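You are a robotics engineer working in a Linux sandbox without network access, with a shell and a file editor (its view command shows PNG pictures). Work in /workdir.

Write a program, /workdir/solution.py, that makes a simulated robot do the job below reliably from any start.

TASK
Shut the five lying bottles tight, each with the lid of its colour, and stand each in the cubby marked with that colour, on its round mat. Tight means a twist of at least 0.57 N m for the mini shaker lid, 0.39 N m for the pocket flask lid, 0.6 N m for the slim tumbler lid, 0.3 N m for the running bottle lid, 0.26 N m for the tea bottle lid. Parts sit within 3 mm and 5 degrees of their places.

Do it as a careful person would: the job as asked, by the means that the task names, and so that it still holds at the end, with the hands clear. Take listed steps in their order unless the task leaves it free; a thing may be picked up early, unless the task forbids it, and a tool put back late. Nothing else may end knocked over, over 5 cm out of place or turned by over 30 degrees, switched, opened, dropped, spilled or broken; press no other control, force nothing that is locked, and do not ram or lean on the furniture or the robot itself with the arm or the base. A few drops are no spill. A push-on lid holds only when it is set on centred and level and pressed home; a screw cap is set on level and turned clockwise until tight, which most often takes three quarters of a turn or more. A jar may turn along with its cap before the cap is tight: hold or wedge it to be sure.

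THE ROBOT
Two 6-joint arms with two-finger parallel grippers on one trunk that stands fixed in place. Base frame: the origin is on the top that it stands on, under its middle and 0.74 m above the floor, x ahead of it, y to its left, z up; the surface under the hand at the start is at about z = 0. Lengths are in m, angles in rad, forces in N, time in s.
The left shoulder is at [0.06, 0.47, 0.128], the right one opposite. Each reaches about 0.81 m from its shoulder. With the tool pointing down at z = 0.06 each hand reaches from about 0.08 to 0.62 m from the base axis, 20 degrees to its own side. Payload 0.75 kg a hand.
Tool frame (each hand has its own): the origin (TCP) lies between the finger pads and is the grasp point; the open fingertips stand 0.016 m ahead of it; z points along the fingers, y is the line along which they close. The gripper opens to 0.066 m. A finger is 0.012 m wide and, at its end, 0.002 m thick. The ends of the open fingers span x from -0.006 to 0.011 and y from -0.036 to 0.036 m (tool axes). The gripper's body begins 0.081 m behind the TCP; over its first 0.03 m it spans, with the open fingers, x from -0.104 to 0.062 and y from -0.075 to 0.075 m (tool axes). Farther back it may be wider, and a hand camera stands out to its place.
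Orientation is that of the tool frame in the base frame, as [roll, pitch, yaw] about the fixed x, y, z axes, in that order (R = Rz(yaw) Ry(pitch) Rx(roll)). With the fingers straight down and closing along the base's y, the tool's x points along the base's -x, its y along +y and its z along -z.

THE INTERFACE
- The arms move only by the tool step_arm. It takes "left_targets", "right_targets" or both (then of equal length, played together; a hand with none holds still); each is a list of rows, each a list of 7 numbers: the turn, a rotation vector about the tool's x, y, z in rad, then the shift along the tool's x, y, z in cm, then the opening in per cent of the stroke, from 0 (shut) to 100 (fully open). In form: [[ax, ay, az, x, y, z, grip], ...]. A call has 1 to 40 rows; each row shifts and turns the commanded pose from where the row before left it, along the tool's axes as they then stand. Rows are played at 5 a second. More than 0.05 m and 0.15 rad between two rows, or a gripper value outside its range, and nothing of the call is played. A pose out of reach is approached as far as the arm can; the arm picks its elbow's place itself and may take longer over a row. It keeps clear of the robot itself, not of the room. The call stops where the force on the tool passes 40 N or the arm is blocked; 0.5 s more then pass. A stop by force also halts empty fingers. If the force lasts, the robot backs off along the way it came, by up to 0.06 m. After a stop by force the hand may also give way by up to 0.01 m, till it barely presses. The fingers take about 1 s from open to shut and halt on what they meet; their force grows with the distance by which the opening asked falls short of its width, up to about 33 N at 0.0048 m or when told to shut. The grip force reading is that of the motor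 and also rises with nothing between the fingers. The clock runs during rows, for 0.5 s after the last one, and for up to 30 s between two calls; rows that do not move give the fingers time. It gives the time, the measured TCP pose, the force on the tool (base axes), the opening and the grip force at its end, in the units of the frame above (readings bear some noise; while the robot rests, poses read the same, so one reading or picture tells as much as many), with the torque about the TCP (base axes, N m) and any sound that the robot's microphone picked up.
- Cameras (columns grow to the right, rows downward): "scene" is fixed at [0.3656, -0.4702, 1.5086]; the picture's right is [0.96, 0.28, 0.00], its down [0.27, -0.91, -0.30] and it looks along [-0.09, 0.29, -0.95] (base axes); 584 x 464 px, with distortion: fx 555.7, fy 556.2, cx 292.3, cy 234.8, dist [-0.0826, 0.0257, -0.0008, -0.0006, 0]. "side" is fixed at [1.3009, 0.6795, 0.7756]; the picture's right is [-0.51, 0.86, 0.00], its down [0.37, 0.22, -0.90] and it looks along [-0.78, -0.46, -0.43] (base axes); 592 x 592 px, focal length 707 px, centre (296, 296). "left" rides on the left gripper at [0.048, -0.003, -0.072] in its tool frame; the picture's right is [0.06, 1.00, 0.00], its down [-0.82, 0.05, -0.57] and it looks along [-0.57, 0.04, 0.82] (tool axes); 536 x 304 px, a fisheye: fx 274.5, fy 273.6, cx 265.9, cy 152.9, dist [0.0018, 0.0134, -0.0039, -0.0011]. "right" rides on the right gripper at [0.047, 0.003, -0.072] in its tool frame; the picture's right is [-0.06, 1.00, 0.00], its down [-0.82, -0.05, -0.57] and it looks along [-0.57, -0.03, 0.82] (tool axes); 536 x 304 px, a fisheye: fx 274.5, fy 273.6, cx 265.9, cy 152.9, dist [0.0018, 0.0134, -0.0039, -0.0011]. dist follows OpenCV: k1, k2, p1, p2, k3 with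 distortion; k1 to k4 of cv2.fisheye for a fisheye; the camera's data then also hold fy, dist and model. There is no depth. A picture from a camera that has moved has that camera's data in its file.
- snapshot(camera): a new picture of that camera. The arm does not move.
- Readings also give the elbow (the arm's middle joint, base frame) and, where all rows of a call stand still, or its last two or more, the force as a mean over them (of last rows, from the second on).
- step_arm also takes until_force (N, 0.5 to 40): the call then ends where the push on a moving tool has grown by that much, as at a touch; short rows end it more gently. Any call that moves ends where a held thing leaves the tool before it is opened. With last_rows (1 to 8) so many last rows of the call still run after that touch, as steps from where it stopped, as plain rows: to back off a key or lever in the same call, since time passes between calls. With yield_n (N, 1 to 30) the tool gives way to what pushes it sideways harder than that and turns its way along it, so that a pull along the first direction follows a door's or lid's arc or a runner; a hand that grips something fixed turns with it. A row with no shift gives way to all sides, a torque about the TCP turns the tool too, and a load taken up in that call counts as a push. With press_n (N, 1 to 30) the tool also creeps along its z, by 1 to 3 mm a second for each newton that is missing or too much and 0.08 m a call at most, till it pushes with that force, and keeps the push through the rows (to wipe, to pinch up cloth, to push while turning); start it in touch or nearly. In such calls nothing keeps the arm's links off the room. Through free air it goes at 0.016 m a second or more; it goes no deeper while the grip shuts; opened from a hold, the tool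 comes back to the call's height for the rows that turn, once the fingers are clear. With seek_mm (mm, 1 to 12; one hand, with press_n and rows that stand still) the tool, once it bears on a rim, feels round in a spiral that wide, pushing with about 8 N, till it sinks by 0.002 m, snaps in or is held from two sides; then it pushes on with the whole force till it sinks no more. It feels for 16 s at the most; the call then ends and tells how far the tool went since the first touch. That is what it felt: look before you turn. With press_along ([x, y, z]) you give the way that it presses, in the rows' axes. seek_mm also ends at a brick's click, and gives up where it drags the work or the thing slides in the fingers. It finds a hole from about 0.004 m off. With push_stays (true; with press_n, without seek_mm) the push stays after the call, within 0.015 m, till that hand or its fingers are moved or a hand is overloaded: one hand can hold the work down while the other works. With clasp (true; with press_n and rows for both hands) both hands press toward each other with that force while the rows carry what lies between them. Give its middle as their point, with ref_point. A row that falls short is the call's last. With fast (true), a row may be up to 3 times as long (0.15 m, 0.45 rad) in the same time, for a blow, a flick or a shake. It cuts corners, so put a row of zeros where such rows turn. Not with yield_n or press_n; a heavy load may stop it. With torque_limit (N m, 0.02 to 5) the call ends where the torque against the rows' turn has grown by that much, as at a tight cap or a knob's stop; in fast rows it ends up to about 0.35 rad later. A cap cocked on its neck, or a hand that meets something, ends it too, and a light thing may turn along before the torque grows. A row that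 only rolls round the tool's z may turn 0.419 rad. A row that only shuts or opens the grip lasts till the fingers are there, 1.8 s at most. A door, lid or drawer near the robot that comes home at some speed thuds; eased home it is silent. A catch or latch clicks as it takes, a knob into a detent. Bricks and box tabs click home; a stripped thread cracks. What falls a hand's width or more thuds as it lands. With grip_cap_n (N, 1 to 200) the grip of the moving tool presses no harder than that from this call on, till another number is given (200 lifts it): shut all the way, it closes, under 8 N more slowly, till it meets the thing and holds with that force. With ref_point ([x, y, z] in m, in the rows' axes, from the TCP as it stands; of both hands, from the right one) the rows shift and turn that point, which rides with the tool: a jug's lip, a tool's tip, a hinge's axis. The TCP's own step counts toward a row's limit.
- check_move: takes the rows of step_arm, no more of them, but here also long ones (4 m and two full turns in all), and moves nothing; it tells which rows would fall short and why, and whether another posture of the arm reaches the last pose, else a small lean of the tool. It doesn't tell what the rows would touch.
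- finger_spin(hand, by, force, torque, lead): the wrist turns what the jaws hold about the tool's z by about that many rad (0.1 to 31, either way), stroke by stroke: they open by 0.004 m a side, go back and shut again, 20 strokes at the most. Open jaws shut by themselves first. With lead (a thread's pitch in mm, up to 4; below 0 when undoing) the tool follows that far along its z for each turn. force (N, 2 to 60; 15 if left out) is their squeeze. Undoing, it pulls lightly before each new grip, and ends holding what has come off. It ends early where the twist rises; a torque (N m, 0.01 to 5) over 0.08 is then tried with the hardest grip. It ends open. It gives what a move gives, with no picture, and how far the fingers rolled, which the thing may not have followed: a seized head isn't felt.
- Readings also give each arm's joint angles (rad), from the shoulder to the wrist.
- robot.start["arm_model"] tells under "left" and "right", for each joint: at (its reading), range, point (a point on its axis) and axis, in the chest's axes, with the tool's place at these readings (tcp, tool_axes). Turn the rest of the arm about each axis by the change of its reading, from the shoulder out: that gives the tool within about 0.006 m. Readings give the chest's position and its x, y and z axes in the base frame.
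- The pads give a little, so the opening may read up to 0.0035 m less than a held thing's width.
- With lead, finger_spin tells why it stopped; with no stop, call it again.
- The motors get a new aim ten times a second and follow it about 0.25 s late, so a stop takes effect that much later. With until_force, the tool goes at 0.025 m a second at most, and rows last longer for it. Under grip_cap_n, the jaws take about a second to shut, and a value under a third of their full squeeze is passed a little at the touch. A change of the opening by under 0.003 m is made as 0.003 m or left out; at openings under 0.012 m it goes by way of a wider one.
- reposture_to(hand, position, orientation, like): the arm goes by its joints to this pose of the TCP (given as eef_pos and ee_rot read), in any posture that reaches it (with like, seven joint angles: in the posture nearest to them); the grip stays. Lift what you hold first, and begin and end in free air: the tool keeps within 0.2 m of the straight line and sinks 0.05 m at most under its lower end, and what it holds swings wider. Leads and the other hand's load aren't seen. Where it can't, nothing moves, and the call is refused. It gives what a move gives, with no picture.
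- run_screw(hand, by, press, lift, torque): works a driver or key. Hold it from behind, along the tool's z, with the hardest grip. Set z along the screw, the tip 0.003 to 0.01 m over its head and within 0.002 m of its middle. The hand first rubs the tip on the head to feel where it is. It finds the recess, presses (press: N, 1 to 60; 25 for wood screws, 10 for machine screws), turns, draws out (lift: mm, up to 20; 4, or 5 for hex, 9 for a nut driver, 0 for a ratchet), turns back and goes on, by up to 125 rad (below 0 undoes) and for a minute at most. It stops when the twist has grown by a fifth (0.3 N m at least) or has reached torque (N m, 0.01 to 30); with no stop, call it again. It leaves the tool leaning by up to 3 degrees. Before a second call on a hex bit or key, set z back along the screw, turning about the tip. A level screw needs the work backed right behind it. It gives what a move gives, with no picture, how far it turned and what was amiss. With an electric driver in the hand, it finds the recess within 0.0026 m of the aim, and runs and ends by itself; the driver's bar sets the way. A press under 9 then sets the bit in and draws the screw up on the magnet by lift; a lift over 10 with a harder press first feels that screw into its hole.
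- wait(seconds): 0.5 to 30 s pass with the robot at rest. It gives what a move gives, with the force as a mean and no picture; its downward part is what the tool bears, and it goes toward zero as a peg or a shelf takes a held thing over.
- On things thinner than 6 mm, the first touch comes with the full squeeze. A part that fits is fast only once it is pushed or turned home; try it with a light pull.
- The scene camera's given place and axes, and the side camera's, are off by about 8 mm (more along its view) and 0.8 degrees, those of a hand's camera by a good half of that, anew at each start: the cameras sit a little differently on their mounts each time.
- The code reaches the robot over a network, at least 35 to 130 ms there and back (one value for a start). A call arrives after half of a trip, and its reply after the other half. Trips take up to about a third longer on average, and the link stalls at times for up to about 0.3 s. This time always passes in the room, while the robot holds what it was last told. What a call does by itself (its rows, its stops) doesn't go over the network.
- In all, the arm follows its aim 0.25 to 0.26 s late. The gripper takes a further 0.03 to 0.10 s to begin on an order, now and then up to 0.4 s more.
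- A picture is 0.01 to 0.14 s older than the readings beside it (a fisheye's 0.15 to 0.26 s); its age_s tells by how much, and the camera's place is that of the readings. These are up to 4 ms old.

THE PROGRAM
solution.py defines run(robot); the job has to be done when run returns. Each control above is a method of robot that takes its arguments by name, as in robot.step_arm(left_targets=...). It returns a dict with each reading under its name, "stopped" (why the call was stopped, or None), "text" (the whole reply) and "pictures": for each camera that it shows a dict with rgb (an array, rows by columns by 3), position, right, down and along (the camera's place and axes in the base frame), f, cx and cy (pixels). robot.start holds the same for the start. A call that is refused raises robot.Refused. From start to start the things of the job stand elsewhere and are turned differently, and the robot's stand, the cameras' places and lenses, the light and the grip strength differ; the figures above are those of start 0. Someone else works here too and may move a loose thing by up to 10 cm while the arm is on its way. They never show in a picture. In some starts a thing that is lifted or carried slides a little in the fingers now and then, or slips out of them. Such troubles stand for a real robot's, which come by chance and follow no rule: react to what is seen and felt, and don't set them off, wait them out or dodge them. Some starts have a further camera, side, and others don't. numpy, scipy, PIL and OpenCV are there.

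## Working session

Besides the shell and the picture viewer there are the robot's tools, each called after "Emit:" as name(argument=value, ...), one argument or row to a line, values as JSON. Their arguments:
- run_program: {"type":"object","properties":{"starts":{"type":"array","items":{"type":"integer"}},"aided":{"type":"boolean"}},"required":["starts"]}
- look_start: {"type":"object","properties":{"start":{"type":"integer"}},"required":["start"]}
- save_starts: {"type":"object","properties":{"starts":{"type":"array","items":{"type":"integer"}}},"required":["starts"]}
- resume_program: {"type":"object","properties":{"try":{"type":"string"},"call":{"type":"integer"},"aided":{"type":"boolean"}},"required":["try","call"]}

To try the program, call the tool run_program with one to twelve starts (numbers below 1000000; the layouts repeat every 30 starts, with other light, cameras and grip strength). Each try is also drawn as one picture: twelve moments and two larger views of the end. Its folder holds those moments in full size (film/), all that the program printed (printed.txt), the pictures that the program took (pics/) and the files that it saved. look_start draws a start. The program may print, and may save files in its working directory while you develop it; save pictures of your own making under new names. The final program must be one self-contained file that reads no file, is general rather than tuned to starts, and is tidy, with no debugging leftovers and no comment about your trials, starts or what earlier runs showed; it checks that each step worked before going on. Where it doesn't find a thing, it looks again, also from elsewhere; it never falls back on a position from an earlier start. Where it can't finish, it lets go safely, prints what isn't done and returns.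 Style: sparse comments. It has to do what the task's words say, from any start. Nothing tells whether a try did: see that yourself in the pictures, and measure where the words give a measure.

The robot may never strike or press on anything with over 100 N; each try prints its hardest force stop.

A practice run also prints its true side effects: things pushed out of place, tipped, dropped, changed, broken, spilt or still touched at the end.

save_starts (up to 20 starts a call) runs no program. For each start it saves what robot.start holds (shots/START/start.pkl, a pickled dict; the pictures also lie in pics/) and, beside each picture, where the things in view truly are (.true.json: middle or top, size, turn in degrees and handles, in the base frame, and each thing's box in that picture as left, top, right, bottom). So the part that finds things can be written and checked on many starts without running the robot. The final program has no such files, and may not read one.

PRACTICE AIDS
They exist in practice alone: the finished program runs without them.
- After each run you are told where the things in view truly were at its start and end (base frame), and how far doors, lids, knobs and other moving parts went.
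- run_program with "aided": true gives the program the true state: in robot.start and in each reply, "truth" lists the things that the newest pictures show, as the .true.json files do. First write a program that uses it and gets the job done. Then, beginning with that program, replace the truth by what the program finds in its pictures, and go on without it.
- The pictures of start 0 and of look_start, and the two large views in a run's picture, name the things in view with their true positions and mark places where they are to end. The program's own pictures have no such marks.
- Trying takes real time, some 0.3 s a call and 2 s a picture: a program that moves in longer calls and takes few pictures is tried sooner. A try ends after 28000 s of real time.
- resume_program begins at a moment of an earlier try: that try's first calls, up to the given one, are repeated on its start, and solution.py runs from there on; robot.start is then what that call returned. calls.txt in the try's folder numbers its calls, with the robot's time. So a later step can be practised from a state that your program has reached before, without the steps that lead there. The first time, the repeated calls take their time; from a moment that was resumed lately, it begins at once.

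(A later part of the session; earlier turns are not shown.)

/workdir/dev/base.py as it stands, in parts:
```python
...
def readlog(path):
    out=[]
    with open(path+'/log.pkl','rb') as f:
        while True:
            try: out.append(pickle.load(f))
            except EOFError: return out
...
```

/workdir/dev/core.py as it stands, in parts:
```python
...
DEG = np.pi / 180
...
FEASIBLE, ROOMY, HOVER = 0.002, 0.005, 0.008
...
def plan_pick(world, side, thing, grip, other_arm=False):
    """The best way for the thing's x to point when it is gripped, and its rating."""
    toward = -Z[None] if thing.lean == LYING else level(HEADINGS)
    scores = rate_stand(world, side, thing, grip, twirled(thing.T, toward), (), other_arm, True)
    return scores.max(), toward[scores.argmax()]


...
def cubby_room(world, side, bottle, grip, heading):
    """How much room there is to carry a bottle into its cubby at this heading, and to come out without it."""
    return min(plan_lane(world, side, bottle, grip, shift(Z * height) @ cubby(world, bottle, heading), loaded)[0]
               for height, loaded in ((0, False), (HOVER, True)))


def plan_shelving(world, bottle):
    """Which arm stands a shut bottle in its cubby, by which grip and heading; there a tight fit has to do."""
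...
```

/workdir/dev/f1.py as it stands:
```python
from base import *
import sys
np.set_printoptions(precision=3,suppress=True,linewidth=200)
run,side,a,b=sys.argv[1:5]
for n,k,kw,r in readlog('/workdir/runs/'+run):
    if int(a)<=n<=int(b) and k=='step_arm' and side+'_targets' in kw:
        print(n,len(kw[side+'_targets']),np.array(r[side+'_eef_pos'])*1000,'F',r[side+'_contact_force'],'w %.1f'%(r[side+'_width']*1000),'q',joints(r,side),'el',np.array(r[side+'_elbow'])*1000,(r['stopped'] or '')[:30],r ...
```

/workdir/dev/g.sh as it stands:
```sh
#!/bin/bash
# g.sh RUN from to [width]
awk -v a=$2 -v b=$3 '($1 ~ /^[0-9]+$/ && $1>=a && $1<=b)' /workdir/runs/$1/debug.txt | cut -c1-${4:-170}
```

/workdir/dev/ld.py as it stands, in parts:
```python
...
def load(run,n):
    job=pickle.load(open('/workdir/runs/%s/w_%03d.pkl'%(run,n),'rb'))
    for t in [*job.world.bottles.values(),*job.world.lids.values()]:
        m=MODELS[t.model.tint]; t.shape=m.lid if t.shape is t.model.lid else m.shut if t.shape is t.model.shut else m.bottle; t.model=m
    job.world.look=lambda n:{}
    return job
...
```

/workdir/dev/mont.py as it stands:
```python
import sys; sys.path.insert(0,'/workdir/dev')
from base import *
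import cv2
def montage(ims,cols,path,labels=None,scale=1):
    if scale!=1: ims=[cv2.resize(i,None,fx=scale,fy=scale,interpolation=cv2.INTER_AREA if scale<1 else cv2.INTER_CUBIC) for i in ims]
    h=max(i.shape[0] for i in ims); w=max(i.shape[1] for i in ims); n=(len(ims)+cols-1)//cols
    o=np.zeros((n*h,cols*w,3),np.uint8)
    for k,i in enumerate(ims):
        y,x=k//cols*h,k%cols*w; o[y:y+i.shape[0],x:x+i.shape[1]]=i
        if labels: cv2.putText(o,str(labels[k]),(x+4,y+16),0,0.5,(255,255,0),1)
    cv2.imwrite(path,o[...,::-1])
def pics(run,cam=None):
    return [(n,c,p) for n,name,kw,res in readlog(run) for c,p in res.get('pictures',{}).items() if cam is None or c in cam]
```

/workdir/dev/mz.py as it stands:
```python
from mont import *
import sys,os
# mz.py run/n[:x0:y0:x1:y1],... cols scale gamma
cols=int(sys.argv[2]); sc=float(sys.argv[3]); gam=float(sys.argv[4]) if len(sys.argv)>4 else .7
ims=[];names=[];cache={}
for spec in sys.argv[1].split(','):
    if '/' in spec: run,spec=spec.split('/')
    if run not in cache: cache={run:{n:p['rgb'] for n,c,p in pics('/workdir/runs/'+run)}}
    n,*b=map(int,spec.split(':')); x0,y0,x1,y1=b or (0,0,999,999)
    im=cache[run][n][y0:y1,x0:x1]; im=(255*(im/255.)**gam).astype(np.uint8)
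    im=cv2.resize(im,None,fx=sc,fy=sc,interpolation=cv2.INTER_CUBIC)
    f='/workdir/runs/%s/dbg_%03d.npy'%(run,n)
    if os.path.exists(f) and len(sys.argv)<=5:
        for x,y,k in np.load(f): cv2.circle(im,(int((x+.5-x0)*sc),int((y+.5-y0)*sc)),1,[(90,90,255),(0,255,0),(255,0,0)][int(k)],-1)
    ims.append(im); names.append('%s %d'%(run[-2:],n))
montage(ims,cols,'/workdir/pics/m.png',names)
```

```bash
cd /workdir/dev; sh g.sh 036_start62010 104 127 160 | grep -v Traceback; python3 f1.py 036_start62010 right 110 139 | cut -c1-150; python3 mz.py 036_start62010/134,036_start62010/137,036_start62010/142,036_start62010/152 2 1 0.7; python3 - <<'E'
from base import readlog
for n,k,kw,r in readlog('/workdir/runs/036_start62010'):
    if k=='snapshot' and 110<n<162:
        print(n,[(t['name'][7:],[round(1000*c) for c in t['centre']],t['tilt'],t['yaw']) for t in r.get('truth',[]) if 'pocket' in t['name']])
E
```

```text
106 look right d1.2 rack:33/0 blS:107/5(0,-2,0) cr:44/0(2,-1,0) grL:11/0(-1,-2,0) 
107   glide r [-0.8 -2.9 -3.2 -0.3  0.4 -0.1] q3 1.74
108 look right d0.5 rack:29/0 blS:113/4(0,-2,0) cr:20/0(2,-1,0) grL:12/0(-1,-2,0) 
109   glide r [ 0.7  0.4 -0.1  0.  -0.1 -0.1] q3 1.73
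110   glide r [ 1.6  0.1  0.5 -0.1 -0.1 -0.1] q3 1.69
111 look right d0.8 rack:8/3 blS:146/0(1,-2,0) 
111 > close_on right blS
113   glide r [ 0.6 -0.4 -5.8 -0.4  0.3 -0.3] q3 1.67
114 look right d0.6 rack:9/0 blS*:130/1(-1,-4,-0|2d) 
114 > carry_in right
116 look right d0.4 rack:17/0 blS*:128/2(24,-7,1|17d) cr:36/0(2,-1,0) or:34/0(1,-2,-0) 
117   glide r [ 0.   0.6 -0.2 -0.1 -0.   0.2] q3 1.36
119 look right d0.3 blS*:134/2(17,-6,1|12d) cr:23/0(2,-1,0) or:32/0(1,-2,-0) 
120   glide r [-0.9  0.3 -0.7 -0.1  0.3  0.1] q3 1.45
122 look right d0.2 blS*:139/2(9,-3,0|6d) or:15/0(1,-2,-0) 
123 > put_on_mat right
123 > seat right
124 look right d0.6 rack:32/13 blS*:40/0(0,-2,1) 
125   glide r [-1.   0.6  1.2  0.4 -0.2  0.1] q3 1.74
126   glide r [-0.7  0.4 -0.2  0.2  0.   0.1] q3 1.74
126 > lower right
127   glide r [-0.8  0.2  3.1  0.4 -0.1  0. ] q3 1.74
127   off blS held [-0.5  1.1]
110 9 [363.6 -38.8 134.3] F [-6.0, -5.3, 1.0] w 65.5 q [0.646 0.405 1.691 1.286 1.    1.25 ] el [ 198.  -366.   380.2]  
112 2 [363.5 -38.3 135.2] F [-3.6, -2.5, 0.1] w 46.7 q [0.648 0.405 1.691 1.29  1.    1.244] el [ 198.  -366.   380.2]  
113 5 [363.3 -39.  154.3] F [0.7, 1.1, -7.5] w 46.7 q [0.648 0.374 1.665 1.248 1.018 1.318] el [ 192.  -370.9  386.1]  
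115 21 [ 304.3 -208.3  186. ] F [-0.3, 1.1, 2.1] w 46.7 q [0.555 0.436 1.361 0.569 2.079 0.667] el [ 214.2 -375.1  374.9]  
117 3 [ 304.4 -209.2  182.7] F [-2.3, -1.0, 0.0] w 46.7 q [0.552 0.447 1.363 0.569 2.084 0.665] el [ 215.9 -374.2  372.9]  
118 5 [ 289.  -210.1  175.2] F [10.9, 5.7, -2.3] w 46.7 q [0.562 0.421 1.45  0.588 2.049 0.656] el [ 210.1 -376.   377.9]  
120 3 [ 286.5 -208.6  176.5] F [2.6, 0.7, -5.1] w 46.7 q [0.567 0.417 1.45  0.59  2.051 0.656] el [ 208.1 -375.   377.9]  
121 7 [ 253.3 -206.7  165.7] F [9.5, 5.6, -3.7] w 46.7 q [0.604 0.372 1.595 0.628 1.993 0.639] el [ 194.9 -377.   386. ]  
123 7 [ 219.  -205.3  154.2] F [9.2, 6.9, -3.1] w 46.7 q [0.646 0.332 1.735 0.668 1.93  0.623] el [ 183.1 -378.   392.1]  
125 3 [ 219.4 -204.5  152.6] F [-0.4, -0.6, 1.6] w 46.7 q [0.646 0.33  1.737 0.668 1.922 0.621] el [ 182.9 -378.1  393. ]  
126 3 [ 219.7 -204.7  151.1] F [-5.2, -2.3, -0.1] w 46.7 q [0.646 0.335 1.737 0.667 1.922 0.621] el [ 184.1 -377.   391.9]  
127 4 [ 219.6 -205.   146.4] F [2.3, 1.1, 7.2] w 46.7 q [0.644 0.34  1.745 0.663 1.908 0.609] el [ 184.8 -376.1  391. ]  
128 4 [ 220.2 -205.7  149.5] F [-0.4, 0.2, -6.8] w 46.7 q [0.642 0.34  1.738 0.665 1.922 0.63 ] el [ 184.8 -376.1  391. ]  
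129 3 [ 219.4 -205.4  154.2] F [-0.3, 0.3, -6.6] w 46.7 q [0.642 0.328 1.738 0.67  1.927 0.625] el [ 181.9 -377.9  393. ]  
131 3 [ 220.3 -205.1  152.8] F [-4.7, -4.1, -0.1] w 46.7 q [0.642 0.33  1.737 0.665 1.922 0.62 ] el [ 182.9 -378.2  392.9]  
132 5 [ 220.6 -205.5  146.6] F [-0.6, -0.8, 5.3] w 46.7 q [0.642 0.34  1.744 0.661 1.908 0.611] el [ 185.1 -376.   391. ]  
133 2 [ 220.6 -205.5  146.5] F [-2.2, -2.2, 1.1] w 53.6 q [0.642 0.34  1.744 0.661 1.908 0.611] el [ 185.1 -376.   391. ]  
135 2 [ 220.6 -205.3  146.6] F [-3.3, -0.1, -0.1] w 46.7 q [0.642 0.34  1.744 0.661 1.908 0.611] el [ 185.1 -376.   391. ]  
136 4 [ 220.8 -204.6  152.4] F [3.8, 2.5, -5.4] w 46.7 q [0.642 0.333 1.733 0.668 1.923 0.623] el [ 183.9 -377.2  391.9]  
138 3 [ 217.8 -205.5  150.4] F [8.4, 5.3, -4.2] w 46.7 q [0.646 0.33  1.747 0.668 1.915 0.63 ] el [ 183.  -378.   393.1]  
139 4 [ 218.3 -205.7  146.4] F [4.6, 2.0, 5.9] w 46.7 q [0.646 0.333 1.754 0.661 1.902 0.62 ] el [ 183.9 -377.   391.9]  
111 [('flask', [355, -32, 79], 0, -13.0), ('flask lid', [355, -32, 158], 0, 161.0)]
114 [('flask', [356, -33, 99], 1, -13.0), ('flask lid', [357, -32, 178], 1, 161.0)]
116 [('flask', [306, -208, 131], 9, 61.0), ('flask lid', [294, -208, 210], 9, -125.0)]
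119 [('flask', [288, -210, 120], 6, 61.0), ('flask lid', [279, -210, 199], 6, -126.0)]
122 [('flask', [249, -207, 111], 3, 61.0), ('flask lid', [245, -207, 190], 3, -125.0)]
124 [('flask', [212, -206, 99], 0, 61.0), ('flask lid', [212, -207, 178], 0, -125.0)]
130 [('flask', [213, -206, 99], 1, 61.0), ('flask lid', [212, -207, 178], 1, -126.0)]
134 [('flask', [215, -206, 91], 0, 61.0), ('flask lid', [215, -206, 170], 0, -125.0)]
137 [('flask', [215, -206, 97], 0, 61.0), ('flask lid', [216, -206, 177], 0, -125.0)]
142 [('flask', [213, -207, 98], 0, 61.0), ('flask lid', [213, -207, 178], 0, -126.0)]
152 [('flask', [212, -209, 97], 0, 62.0), ('flask lid', [213, -209, 176], 0, -125.0)]
161 [('flask', [467, -537, 101], 0, 123.0), ('flask lid', [468, -538, 180], 0, -64.0)]
```

View /workdir/pics/m.png

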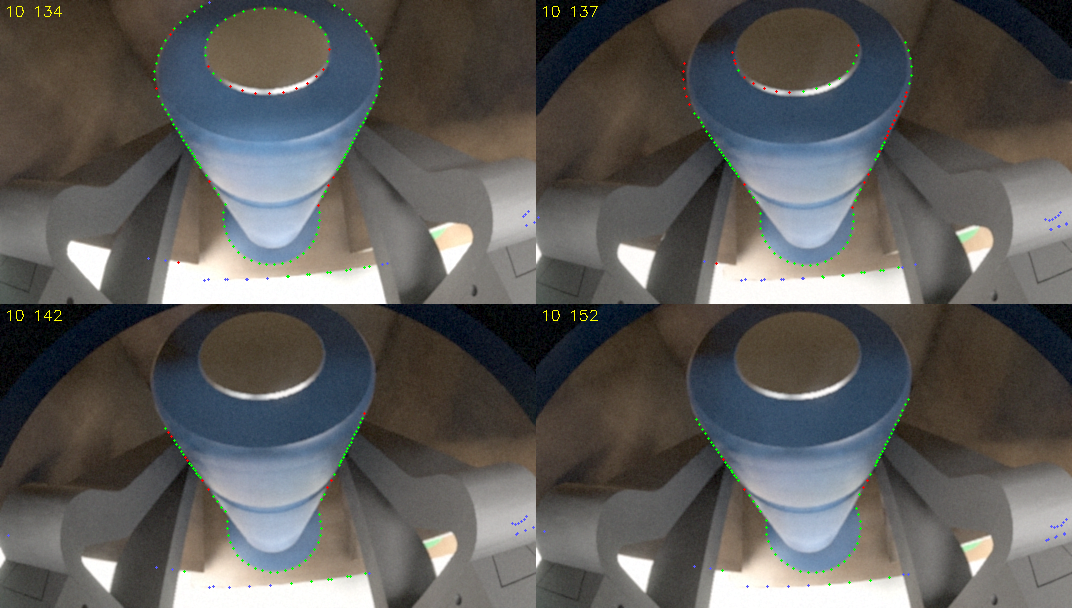

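```bash
cd /workdir/dev; cat > w7.py <<'E'
from ld import *
import glob,re
from multiprocessing import Pool
def one(d):
    run=d.split('/')[-1]; out=[]
    for l in open(d+'/debug.txt'):
        p=l.split()
        if len(p)>3 and p[1]=='STEP' and p[2]=='shelve':
            job=load(run,int(p[0])-1); w=job.world; b=next(b for t,b in w.bottles.items() if t[:2]==p[3][:2])
            s,plan=plan_shelving(w,b)
            if not plan: out.append('%s NONE'%p[3][:2]); continue
            _,side,g,h=plan
            out.append('%s%s p%.0f h%.0f r%.1f k%.1f%s'%(p[3][:2],side[0],np.arcsin(-g[2,2])/DEG,h/DEG,1000*cubby_room(w,side,b,g,h),1000*plan_pick(w,side,b,g)[0],'!'*int(s<=FEASIBLE)))
    return run[-5:]+' '+' | '.join(sorted(out))
if __name__=='__main__':
    for r in Pool(2).map(one,sorted(sum((glob.glob('/workdir/runs/'+p) for p in sys.argv[1].split(',')),[])),1): print(r)
E
time OMP_NUM_THREADS=1 python3 w7.py '03[56]_*'
```

```text
60002 blr p22 h0 r9.1 k21.7 | crl p24 h0 r5.5 k21.2 | grr p24 h0 r6.6 k21.8 | orl p26 h7 r1.8 k21.3 | pil p24 h0 r5.3 k21.6
60018 blr p22 h0 r9.1 k20.3 | crl p24 h0 r5.5 k20.7 | grr p24 h0 r6.6 k21.7 | orl p28 h6 r2.3 k22.1 | pil p24 h0 r5.3 k21.8
60023 blr p22 h0 r9.1 k22.0 | crl p22 h0 r5.5 k20.9 | grr p24 h0 r6.6 k21.8 | orl p24 h6 r2.6 k21.9 | pil p24 h0 r5.3 k21.8
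61021 blr p22 h0 r9.1 k20.4 | crl p24 h0 r5.5 k21.2 | grr p24 h0 r6.6 k21.8 | orr p28 h-5 r2.8 k20.8 | pil p24 h0 r5.3 k20.7
61022 blr p22 h0 r9.1 k21.7 | crl p24 h0 r5.5 k21.2 | grr p24 h0 r6.6 k21.6 | orl p26 h7 r1.8 k21.4 | pil p24 h0 r5.3 k21.6
61023 blr p22 h0 r9.1 k20.6 | crl p24 h0 r5.5 k21.2 | grr p24 h0 r6.6 k20.2 | orl p26 h6 r2.6 k21.5 | pil p24 h0 r5.3 k21.7
61025 blr p22 h0 r9.1 k21.1 | crl p24 h0 r5.5 k21.2 | grr p24 h-1 r3.2 k20.7 | orr p26 h-6 r2.4 k20.7 | pil p24 h0 r5.3 k20.9
61028 blr p22 h0 r9.1 k20.2 | crl p24 h0 r5.5 k21.2 | grr p24 h0 r6.6 k21.7 | orr p26 h-7 r1.8 k21.3 | pil p24 h0 r5.3 k21.6
61030 blr p22 h0 r9.1 k20.1 | crl p24 h0 r5.5 k21.2 | grr p24 h0 r6.6 k16.8 | orl p28 h6 r2.3 k22.5 | pil p24 h0 r5.3 k21.8
61038 blr p22 h0 r9.1 k20.3 | crl p24 h0 r5.5 k20.7 | grr p24 h0 r6.6 k21.7 | orl p28 h6 r2.3 k22.3 | pil p24 h0 r5.3 k21.8
61043 blr p18 h1 r0.8 k20.6 | crl p22 h0 r5.6 k20.8 | grr p24 h0 r6.6 k21.8 | orl p26 h6 r2.6 k22.2 | pil p24 h0 r5.3 k21.8
61044 blr p24 h1 r7.9 k18.1 | crl p24 h0 r5.5 k21.2 | grr p24 h0 r6.6 k21.8 | orl p28 h6 r2.3 k22.3 | pil p24 h0 r5.3 k21.8
60029 blr p24 h-1 r7.7 k20.7 | crl p24 h0 r5.5 k20.5 | grr p24 h0 r6.6 k21.8 | orr p28 h-5 r2.7 k21.4 | pil p24 h0 r5.3 k21.7
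61043 blr p22 h0 r9.1 k22.0 | crl p22 h0 r5.5 k20.7 | grr p24 h0 r6.6 k21.6 | orl p26 h6 r2.6 k21.9 | pil p24 h0 r5.3 k21.8
62010 blr p30 h-1 r-0.9 k23.1 | blr p30 h-1 r-1.1 k20.4 | crl p24 h0 r5.5 k21.1 | grr p24 h0 r6.6 k21.8 | orl p26 h4 r3.9 k21.1 | pil p24 h0 r5.3 k21.2
62014 blr p18 h1 r0.8 k20.1 | crl p24 h0 r5.5 k20.8 | grr p24 h0 r6.6 k21.8 | orl p26 h4 r4.0 k20.7 | pil p24 h0 r5.3 k21.1
62016 blr p22 h0 r9.1 k22.1 | crl p30 h-1 r4.4 k22.0 | grr p24 h0 r6.6 k21.8 | orl p14 h6 r0.1 k20.7 | pil p24 h0 r5.3 k21.8
62017 blr p22 h0 r9.1 k22.1 | crl p24 h0 r5.5 k21.2 | grr p24 h0 r6.6 k21.8 | orr p24 h0 r6.5 k20.7 | pil p24 h0 r5.3 k21.8
62019 blr p22 h0 r9.1 k21.4 | crl p22 h0 r5.5 k20.9 | grr p18 h-1 r1.9 k21.1 | orl p26 h3 r4.6 k20.9 | pil p24 h0 r5.3 k21.3
62021 blr p22 h0 r9.1 k14.9 | crl p24 h0 r5.5 k21.1 | grr p24 h0 r6.6 k21.8 | orl p28 h4 r2.8 k20.9 | pil p24 h0 r5.3 k21.0
62025 blr p28 h1 r-0.2 k22.1 | crl p24 h0 r5.5 k21.2 | grr p24 h0 r6.6 k21.8 | orr p24 h-1 r6.2 k21.7 | pil p24 h0 r5.3 k21.8
62027 blr p24 h0 r8.9 k17.9 | crl p24 h0 r5.5 k21.2 | grr p24 h0 r6.6 k21.6 | orl p26 h3 r4.6 k21.0 | pil p24 h0 r5.3 k20.7
62031 blr p22 h0 r9.1 k21.4 | crl p24 h0 r5.5 k21.0 | grr p24 h0 r6.6 k21.8 | orl p26 h3 r4.6 k20.9 | pil p24 h0 r5.3 k20.6
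62036 blr p22 h0 r9.1 k20.0 | crl p24 h0 r5.5 k21.2 | grr p24 h0 r6.6 k21.4 | orl p26 h3 r4.0 k20.9 | pil p24 h0 r5.3 k20.8
real	0m45.307s
user	1m22.056s
sys	0m3.392s
```

```bash
cd /workdir; ls; ls dev; wc dev/src/*
```

```text
dev
dev_truth.py
pics
runs
shots
solution.py
src
src_v018
start0
__pycache__
a1.py
a2.py
a3.py
a4.py
aid.py
ba.py
base.py
build.py
cam0.py
carve.py
col.py
core.py
core_019.py
core_old.py
cub.py
d1.py
d2.py
d3.py
dim1.py
dim2.py
dist.py
e1.py
ed.py
est.py
est2.py
events.py
ex1.py
ex2.py
ex3.py
ex4.py
ex5.py
ex6.py
f1.py
fa.py
fc.py
fc1.txt
fc2.py
fc2.txt
fc3.py
ff.py
fin.py
fin2.py
fing.npy
fing.py
fric.py
g.sh
hs.py
hull.pkl
inch.py
j1.py
jl.py
ke.py
kp.py
ld.py
mont.py
mz.py
o1.py
o1.txt
o2.py
o2.txt
o3.py
o4.py
o5.py
o6.py
o7.py
ov.py
p1.py
par.pkl
pk.py
poses6.pkl
prof.pkl
r1.py
rd.py
rep.py
show.py
shp.py
sidepics.pkl
sim.py
sl2.py
slip.py
so.py
solution_032.py
solution_035.py
solution_036.py
t1.py
t10.py
t2.py
t3.py
t4.py
t5.py
t6.py
t7.py
t8.py
t9.py
tb.py
tl.py
tl2.py
tr.py
v1.py
v2.py
v3.py
vis.py
w1.py
w2.py
w3.py
w4.py
w5.py
w6.py
w7.py
wb.py
wb2.py
worst.py
wrap.py
zoom.pywc: 'dev/src/*': No such file or directory
```

```bash
cd /workdir; cat dev/src/55_plans.py
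```

```text
cat: dev/src/55_plans.py: No such file or directory
```

```bash
cd /workdir; wc src/*; cat src/55_plans.py
```

```text
   171    782   5555 src/10_geometry.py
   361   2576  19010 src/20_vision.py
   213   1200   9633 src/30_world.py
   287   1847  14328 src/40_motion.py
   337   2026  17715 src/50_scene.py
   186   1299   9875 src/55_plans.py
   540   2509  24031 src/60_task.py
  2095  12239 100147 total


# ---------------------------------------------------------------- plans
# A grip is a tool pose in a round thing's frame; it heads along the frame's x, which may be twirled at will.

HEADINGS = np.arange(24) * 15 * DEG
SWEEP = np.linspace(90, -90, 7) * DEG  # headings of a screwing stroke that keep the hand's bulge off the rack
FEASIBLE, ROOMY, HOVER = 0.002, 0.005, 0.008


def grip_at(height, pitch, camera_on_top=False, short=0.0):
    return aim([0, 0, height], 0, pitch * DEG, np.pi * camera_on_top) @ shift(-Z * short)


def crown_grip(thing):
    """From straight above, on a lid."""
    return grip_at(thing.model.skirt + thing.model.seat * thing.capped - 0.003, 90)


def holding_grips(bottle):
    return [grip_at(bottle.model.bottle.height - 0.055, pitch) for pitch in (3, 10)]


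def shelving_grip(bottle, pitch):
    """Under the shoulder, and with the fingertips only, since a cubby is narrow."""
    return grip_at(bottle.model.shoulder - 0.009, pitch, True, 0.006)


def carrying_grips(thing):
    if thing.is_lid:
        return [grip_at(thing.model.skirt - 0.004, pitch, top) for pitch in (90, 70, 50) for top in (False, True)]
    if not thing.capped or thing.lean == LYING:
        return [grip_at(thing.shape.height / 2 + rise, pitch, top)
                for rise in (0.015, 0.035) for pitch in (10, 25) for top in (False, True)]
    return [crown_grip(thing)] + [grip_at(0.1, pitch, top) for pitch in (15, 40) for top in (False, True)]


def release_width(thing, grip):
    """Just clear of a bottle, and less so once the fingers may have met a cubby's wall."""
    return thing.shape.girth(grip[2, 3]) + 0.006 - 0.001 * min(thing.setbacks, 2)


def rate_stand(world, side, thing, grip, poses, ignore=(), other_arm=False, there=False):
    """How well an arm can set a thing at these poses, or take it if it is there already."""
    ignore, tools = [thing, *ignore], poses @ grip
    empty = world.space(side, ignore, OPEN, None, other_arm)
    loaded = empty if there else world.space(side, ignore, OPEN, (inverse(grip), thing.shape), other_arm)
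    scores = loaded.rating(tools)
    good = scores > 0
    scores[good] = np.min([scores[good], empty.rating(tools[good] @ shift(-Z * 0.045), 0.55),
                           loaded.rating(shift(Z * 0.025) @ tools[good], 0.55)], 0)
    return scores


def plan_pick(world, side, thing, grip, other_arm=False):
    """The best way for the thing's x to point when it is gripped, and its rating."""
    toward = -Z[None] if thing.lean == LYING else level(HEADINGS)
    scores = rate_stand(world, side, thing, grip, twirled(thing.T, toward), (), other_arm, True)
    return scores.max(), toward[scores.argmax()]


def plan_shutting(world, bottle):
    """Which arm holds the bottle, by which grip and where, while the other screws the lid on."""
    model, lid = bottle.model, None if bottle.capped else world.lids[bottle.model.tint]
    best = (-1, None)
    for holder, screwer in OTHER.items():
        picks = [(plan_pick(world, holder, bottle, grip)[0], grip) for grip in holding_grips(bottle)]
        fetch = plan_pick(world, screwer, lid, crown_grip(lid))[0] if lid else 1
        if min(fetch, max(score for score, _ in picks)) < FEASIBLE:
            continue
        x, y = grid(np.arange(0.3, 0.44, 0.01), np.arange(-0.02, 0.13, 0.01) * SIDE[screwer])
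        above = world.space(screwer, [bottle, lid])
        strokes = np.min([above.rating(placed(x, y, 0, SWEEP[:, None]) @ grip_at(height + model.skirt, 90), stretch)
                          for height, stretch in ((model.seat, 0.75), (model.seat + 0.035, 0.55))], (0, 1))
        k, heading = grid(np.flatnonzero(strokes > 0), np.arange(70, 171, 10) * DEG * SIDE[screwer])
        k = k.astype(int)
        poses = placed(x[k], y[k], 0, heading)
        for pick, grip in picks if len(k) else ():
            scores = np.minimum(strokes[k], rate_stand(world, holder, bottle, grip, poses, [lid]))
            score = min(scores.max(), min(pick, fetch) + ROOMY * (not bottle.setbacks)) if pick >= FEASIBLE else -1
            best = max(best, (score, (bottle, holder, grip, poses[scores.argmax()])), key=lambda plan: plan[0])
    return best


def lane(place, grip, way, shares):
    """Tool poses from a bottle's place in a cubby (share 0) out to the open (share 1)."""
    swing, dip, rise = way
    out = placed(-0.085 * shares, 0, rise * shares)
    return place @ turn(2, swing * shares ** 1.5) @ out @ grip @ turn(1, -dip * shares)


def cubby(world, bottle, heading):
    return world.rack.T @ placed(*world.rack.shape.mat(bottle.model.tint), np.pi + heading)


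def off_mat(world, bottle):
    return (bottle.T - cubby(world, bottle, 0))[:3, 3] * [1, 1, 0]


def porch_free(world, bottle):
    """Whether nothing but its own parts lies in front of a bottle's cubby."""
    porch = apply(cubby(world, bottle, 0), [-0.085, 0, 0.04])
    return all(t.shape.distance(apply(inverse(t.T), porch)) > 0.04 for t in world.things if t.model is not bottle.model)


def plan_lane(world, side, bottle, grip, place, loaded):
    """The best way into a cubby with the bottle, or out of it without."""
    space = world.space(side, [bottle], bottle.shape.girth(grip[2, 3]), loaded and (inverse(grip), bottle.shape))
    space.berth, shares = 0.008, np.linspace(0, 1, 9)
    ways = grid(np.array([0, -20, 20, -40, 40]) * DEG, np.array([0, 8, 16]) * DEG, [0.012, 0.03]).T
    poses = np.array([lane(place, grip, way, shares) for way in ways])
    spare = 0.01 * (shares - 0.5).clip(0)  # the outer end is reached less exactly
    ratings, lagging = (space.rating(shift(Z * high) @ poses, 0.6) - spare for high in (0, 0.008))
    scores = np.minimum(ratings, lagging + 0.001).min(1) + 0.1 * ratings[:, -1] - np.abs(ways) @ [0.001, 0.003, 0]
    return ratings[scores.argmax()].min(), ways[scores.argmax()]


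def cubby_room(world, side, bottle, grip, heading):
    """How much room there is to carry a bottle into its cubby at this heading, and to come out without it."""
    return min(plan_lane(world, side, bottle, grip, shift(Z * height) @ cubby(world, bottle, heading), loaded)[0]
               for height, loaded in ((0, False), (HOVER, True)))


def plan_shelving(world, bottle):
    """Which arm stands a shut bottle in its cubby, by which grip and heading; there a tight fit has to do."""
    finals, headings = [], np.arange(-12, 13, 1) * DEG
    offsets = np.array([0 * Z, HOVER * Z] + [off_mat(world, bottle)] * bool(world.floor(bottle.middle)))
    places = placed(*offsets.T[..., None]) @ cubby(world, bottle, headings)
    for side, pitch in itertools.product(SIDE, np.arange(14, 35, 2)):
        grip = shelving_grip(bottle, pitch)
        space = world.space(side, [bottle], bottle.shape.girth(grip[2, 3]), (inverse(grip), bottle.shape))
        scores = space.rating(places @ grip).min(0) - 0.002 * np.abs(headings) - 0.00005 * abs(pitch - 24)
        if scores.max() > -ROOMY:
            pick = 1 if world.floor(bottle.middle) else plan_pick(world, side, bottle, grip)[0]
            finals += [(min(scores[k] + ROOMY, pick), side, grip, headings[k]) for k in np.argsort(-scores)[:3]]
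    best = (-1, None)
    for score, side, grip, heading in sorted(finals, key=lambda final: -final[0]):
        if score > max(best[0], 0):
            score = min(score, cubby_room(world, side, bottle, grip, heading) + ROOMY)
        best = max(best, (score, (bottle, side, grip, heading)), key=lambda plan: plan[0])
    return best


def free_spots(world, thing):
    """Places on the table for a thing, and how well each keeps it out of the way."""
    x, y = grid(np.arange(0.2, 0.48, 0.03), np.arange(-0.6, 0.61, 0.03))
    points = np.c_[x, y, 0 * x + 0.02]
    room = np.min([t.shape.distance(apply(inverse(t.T), points)) for t in [world.rack, *world.things] if t is not thing], 0)
    room -= thing.shape.radius
    ahead, aside, _ = apply(inverse(world.rack.T), points).T
    if thing.is_lid:
        merit = np.minimum(room, 0.05) + np.minimum(np.abs(y), 0.25) / 2 + np.minimum(ahead, 0.15) / 4
    else:
        merit = np.minimum(room, 0.12) + np.minimum(np.abs(aside), 0.47) / 2
    on_table = (ahead < 0.265) & (np.abs(aside) < 0.595)
    usable = on_table & (room > 0.025) & ((ahead > 0) | (np.abs(aside) > Rack.HALF))
    return x[usable], y[usable], merit[usable]


def plan_spot(world, side, thing, grip, other_arm=False):
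    """Where an arm best stands a thing, so that the arm that needs it next can take it."""
    x, y, merit = free_spots(world, thing)
    if thing.is_lid:
        user, next_grip = 'left' if world.bottles[thing.model.tint].middle[1] < 0 else 'right', crown_grip(thing)
    elif thing.tight:
        user, next_grip = 'left' if cubby(world, thing, 0)[1, 3] > -0.03 else 'right', shelving_grip(thing, 24)
    else:
        user, next_grip = side, holding_grips(thing)[-1]
    poses = placed(x[:, None], y[:, None], 0, HEADINGS[::2])
    wanted = rate_stand(world, user, thing, next_grip, poses).max(1, initial=-1)
    merit = 0.3 * (wanted > 0) + merit + 4 * wanted.clip(0)
    scores = rate_stand(world, side, thing, grip, poses, (), other_arm)
    value = np.where(scores > FEASIBLE, 4 * scores + merit[:, None], -1)
    return (value.max(), poses.reshape(-1, 4, 4)[value.argmax()]) if value.size else (-1, None)


def plan_moving(world, thing):
    """Which arm moves a thing out of the way and by which grip, and where it would go."""
    best = (-1, None, None)
    for side in SIDE:
        picks = [(plan_pick(world, side, thing, grip)[0] - 0.003 * abs(grip[0, 2]), grip) for grip in carrying_grips(thing)]
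        for score, grip in sorted(picks, key=lambda pick: -pick[0])[:2]:
            if score > 0:
                value, spot = plan_spot(world, side, thing, grip)
                best = max(best, (value + 4 * score, (thing, side, grip), spot), key=lambda plan: plan[0])
    return best
```

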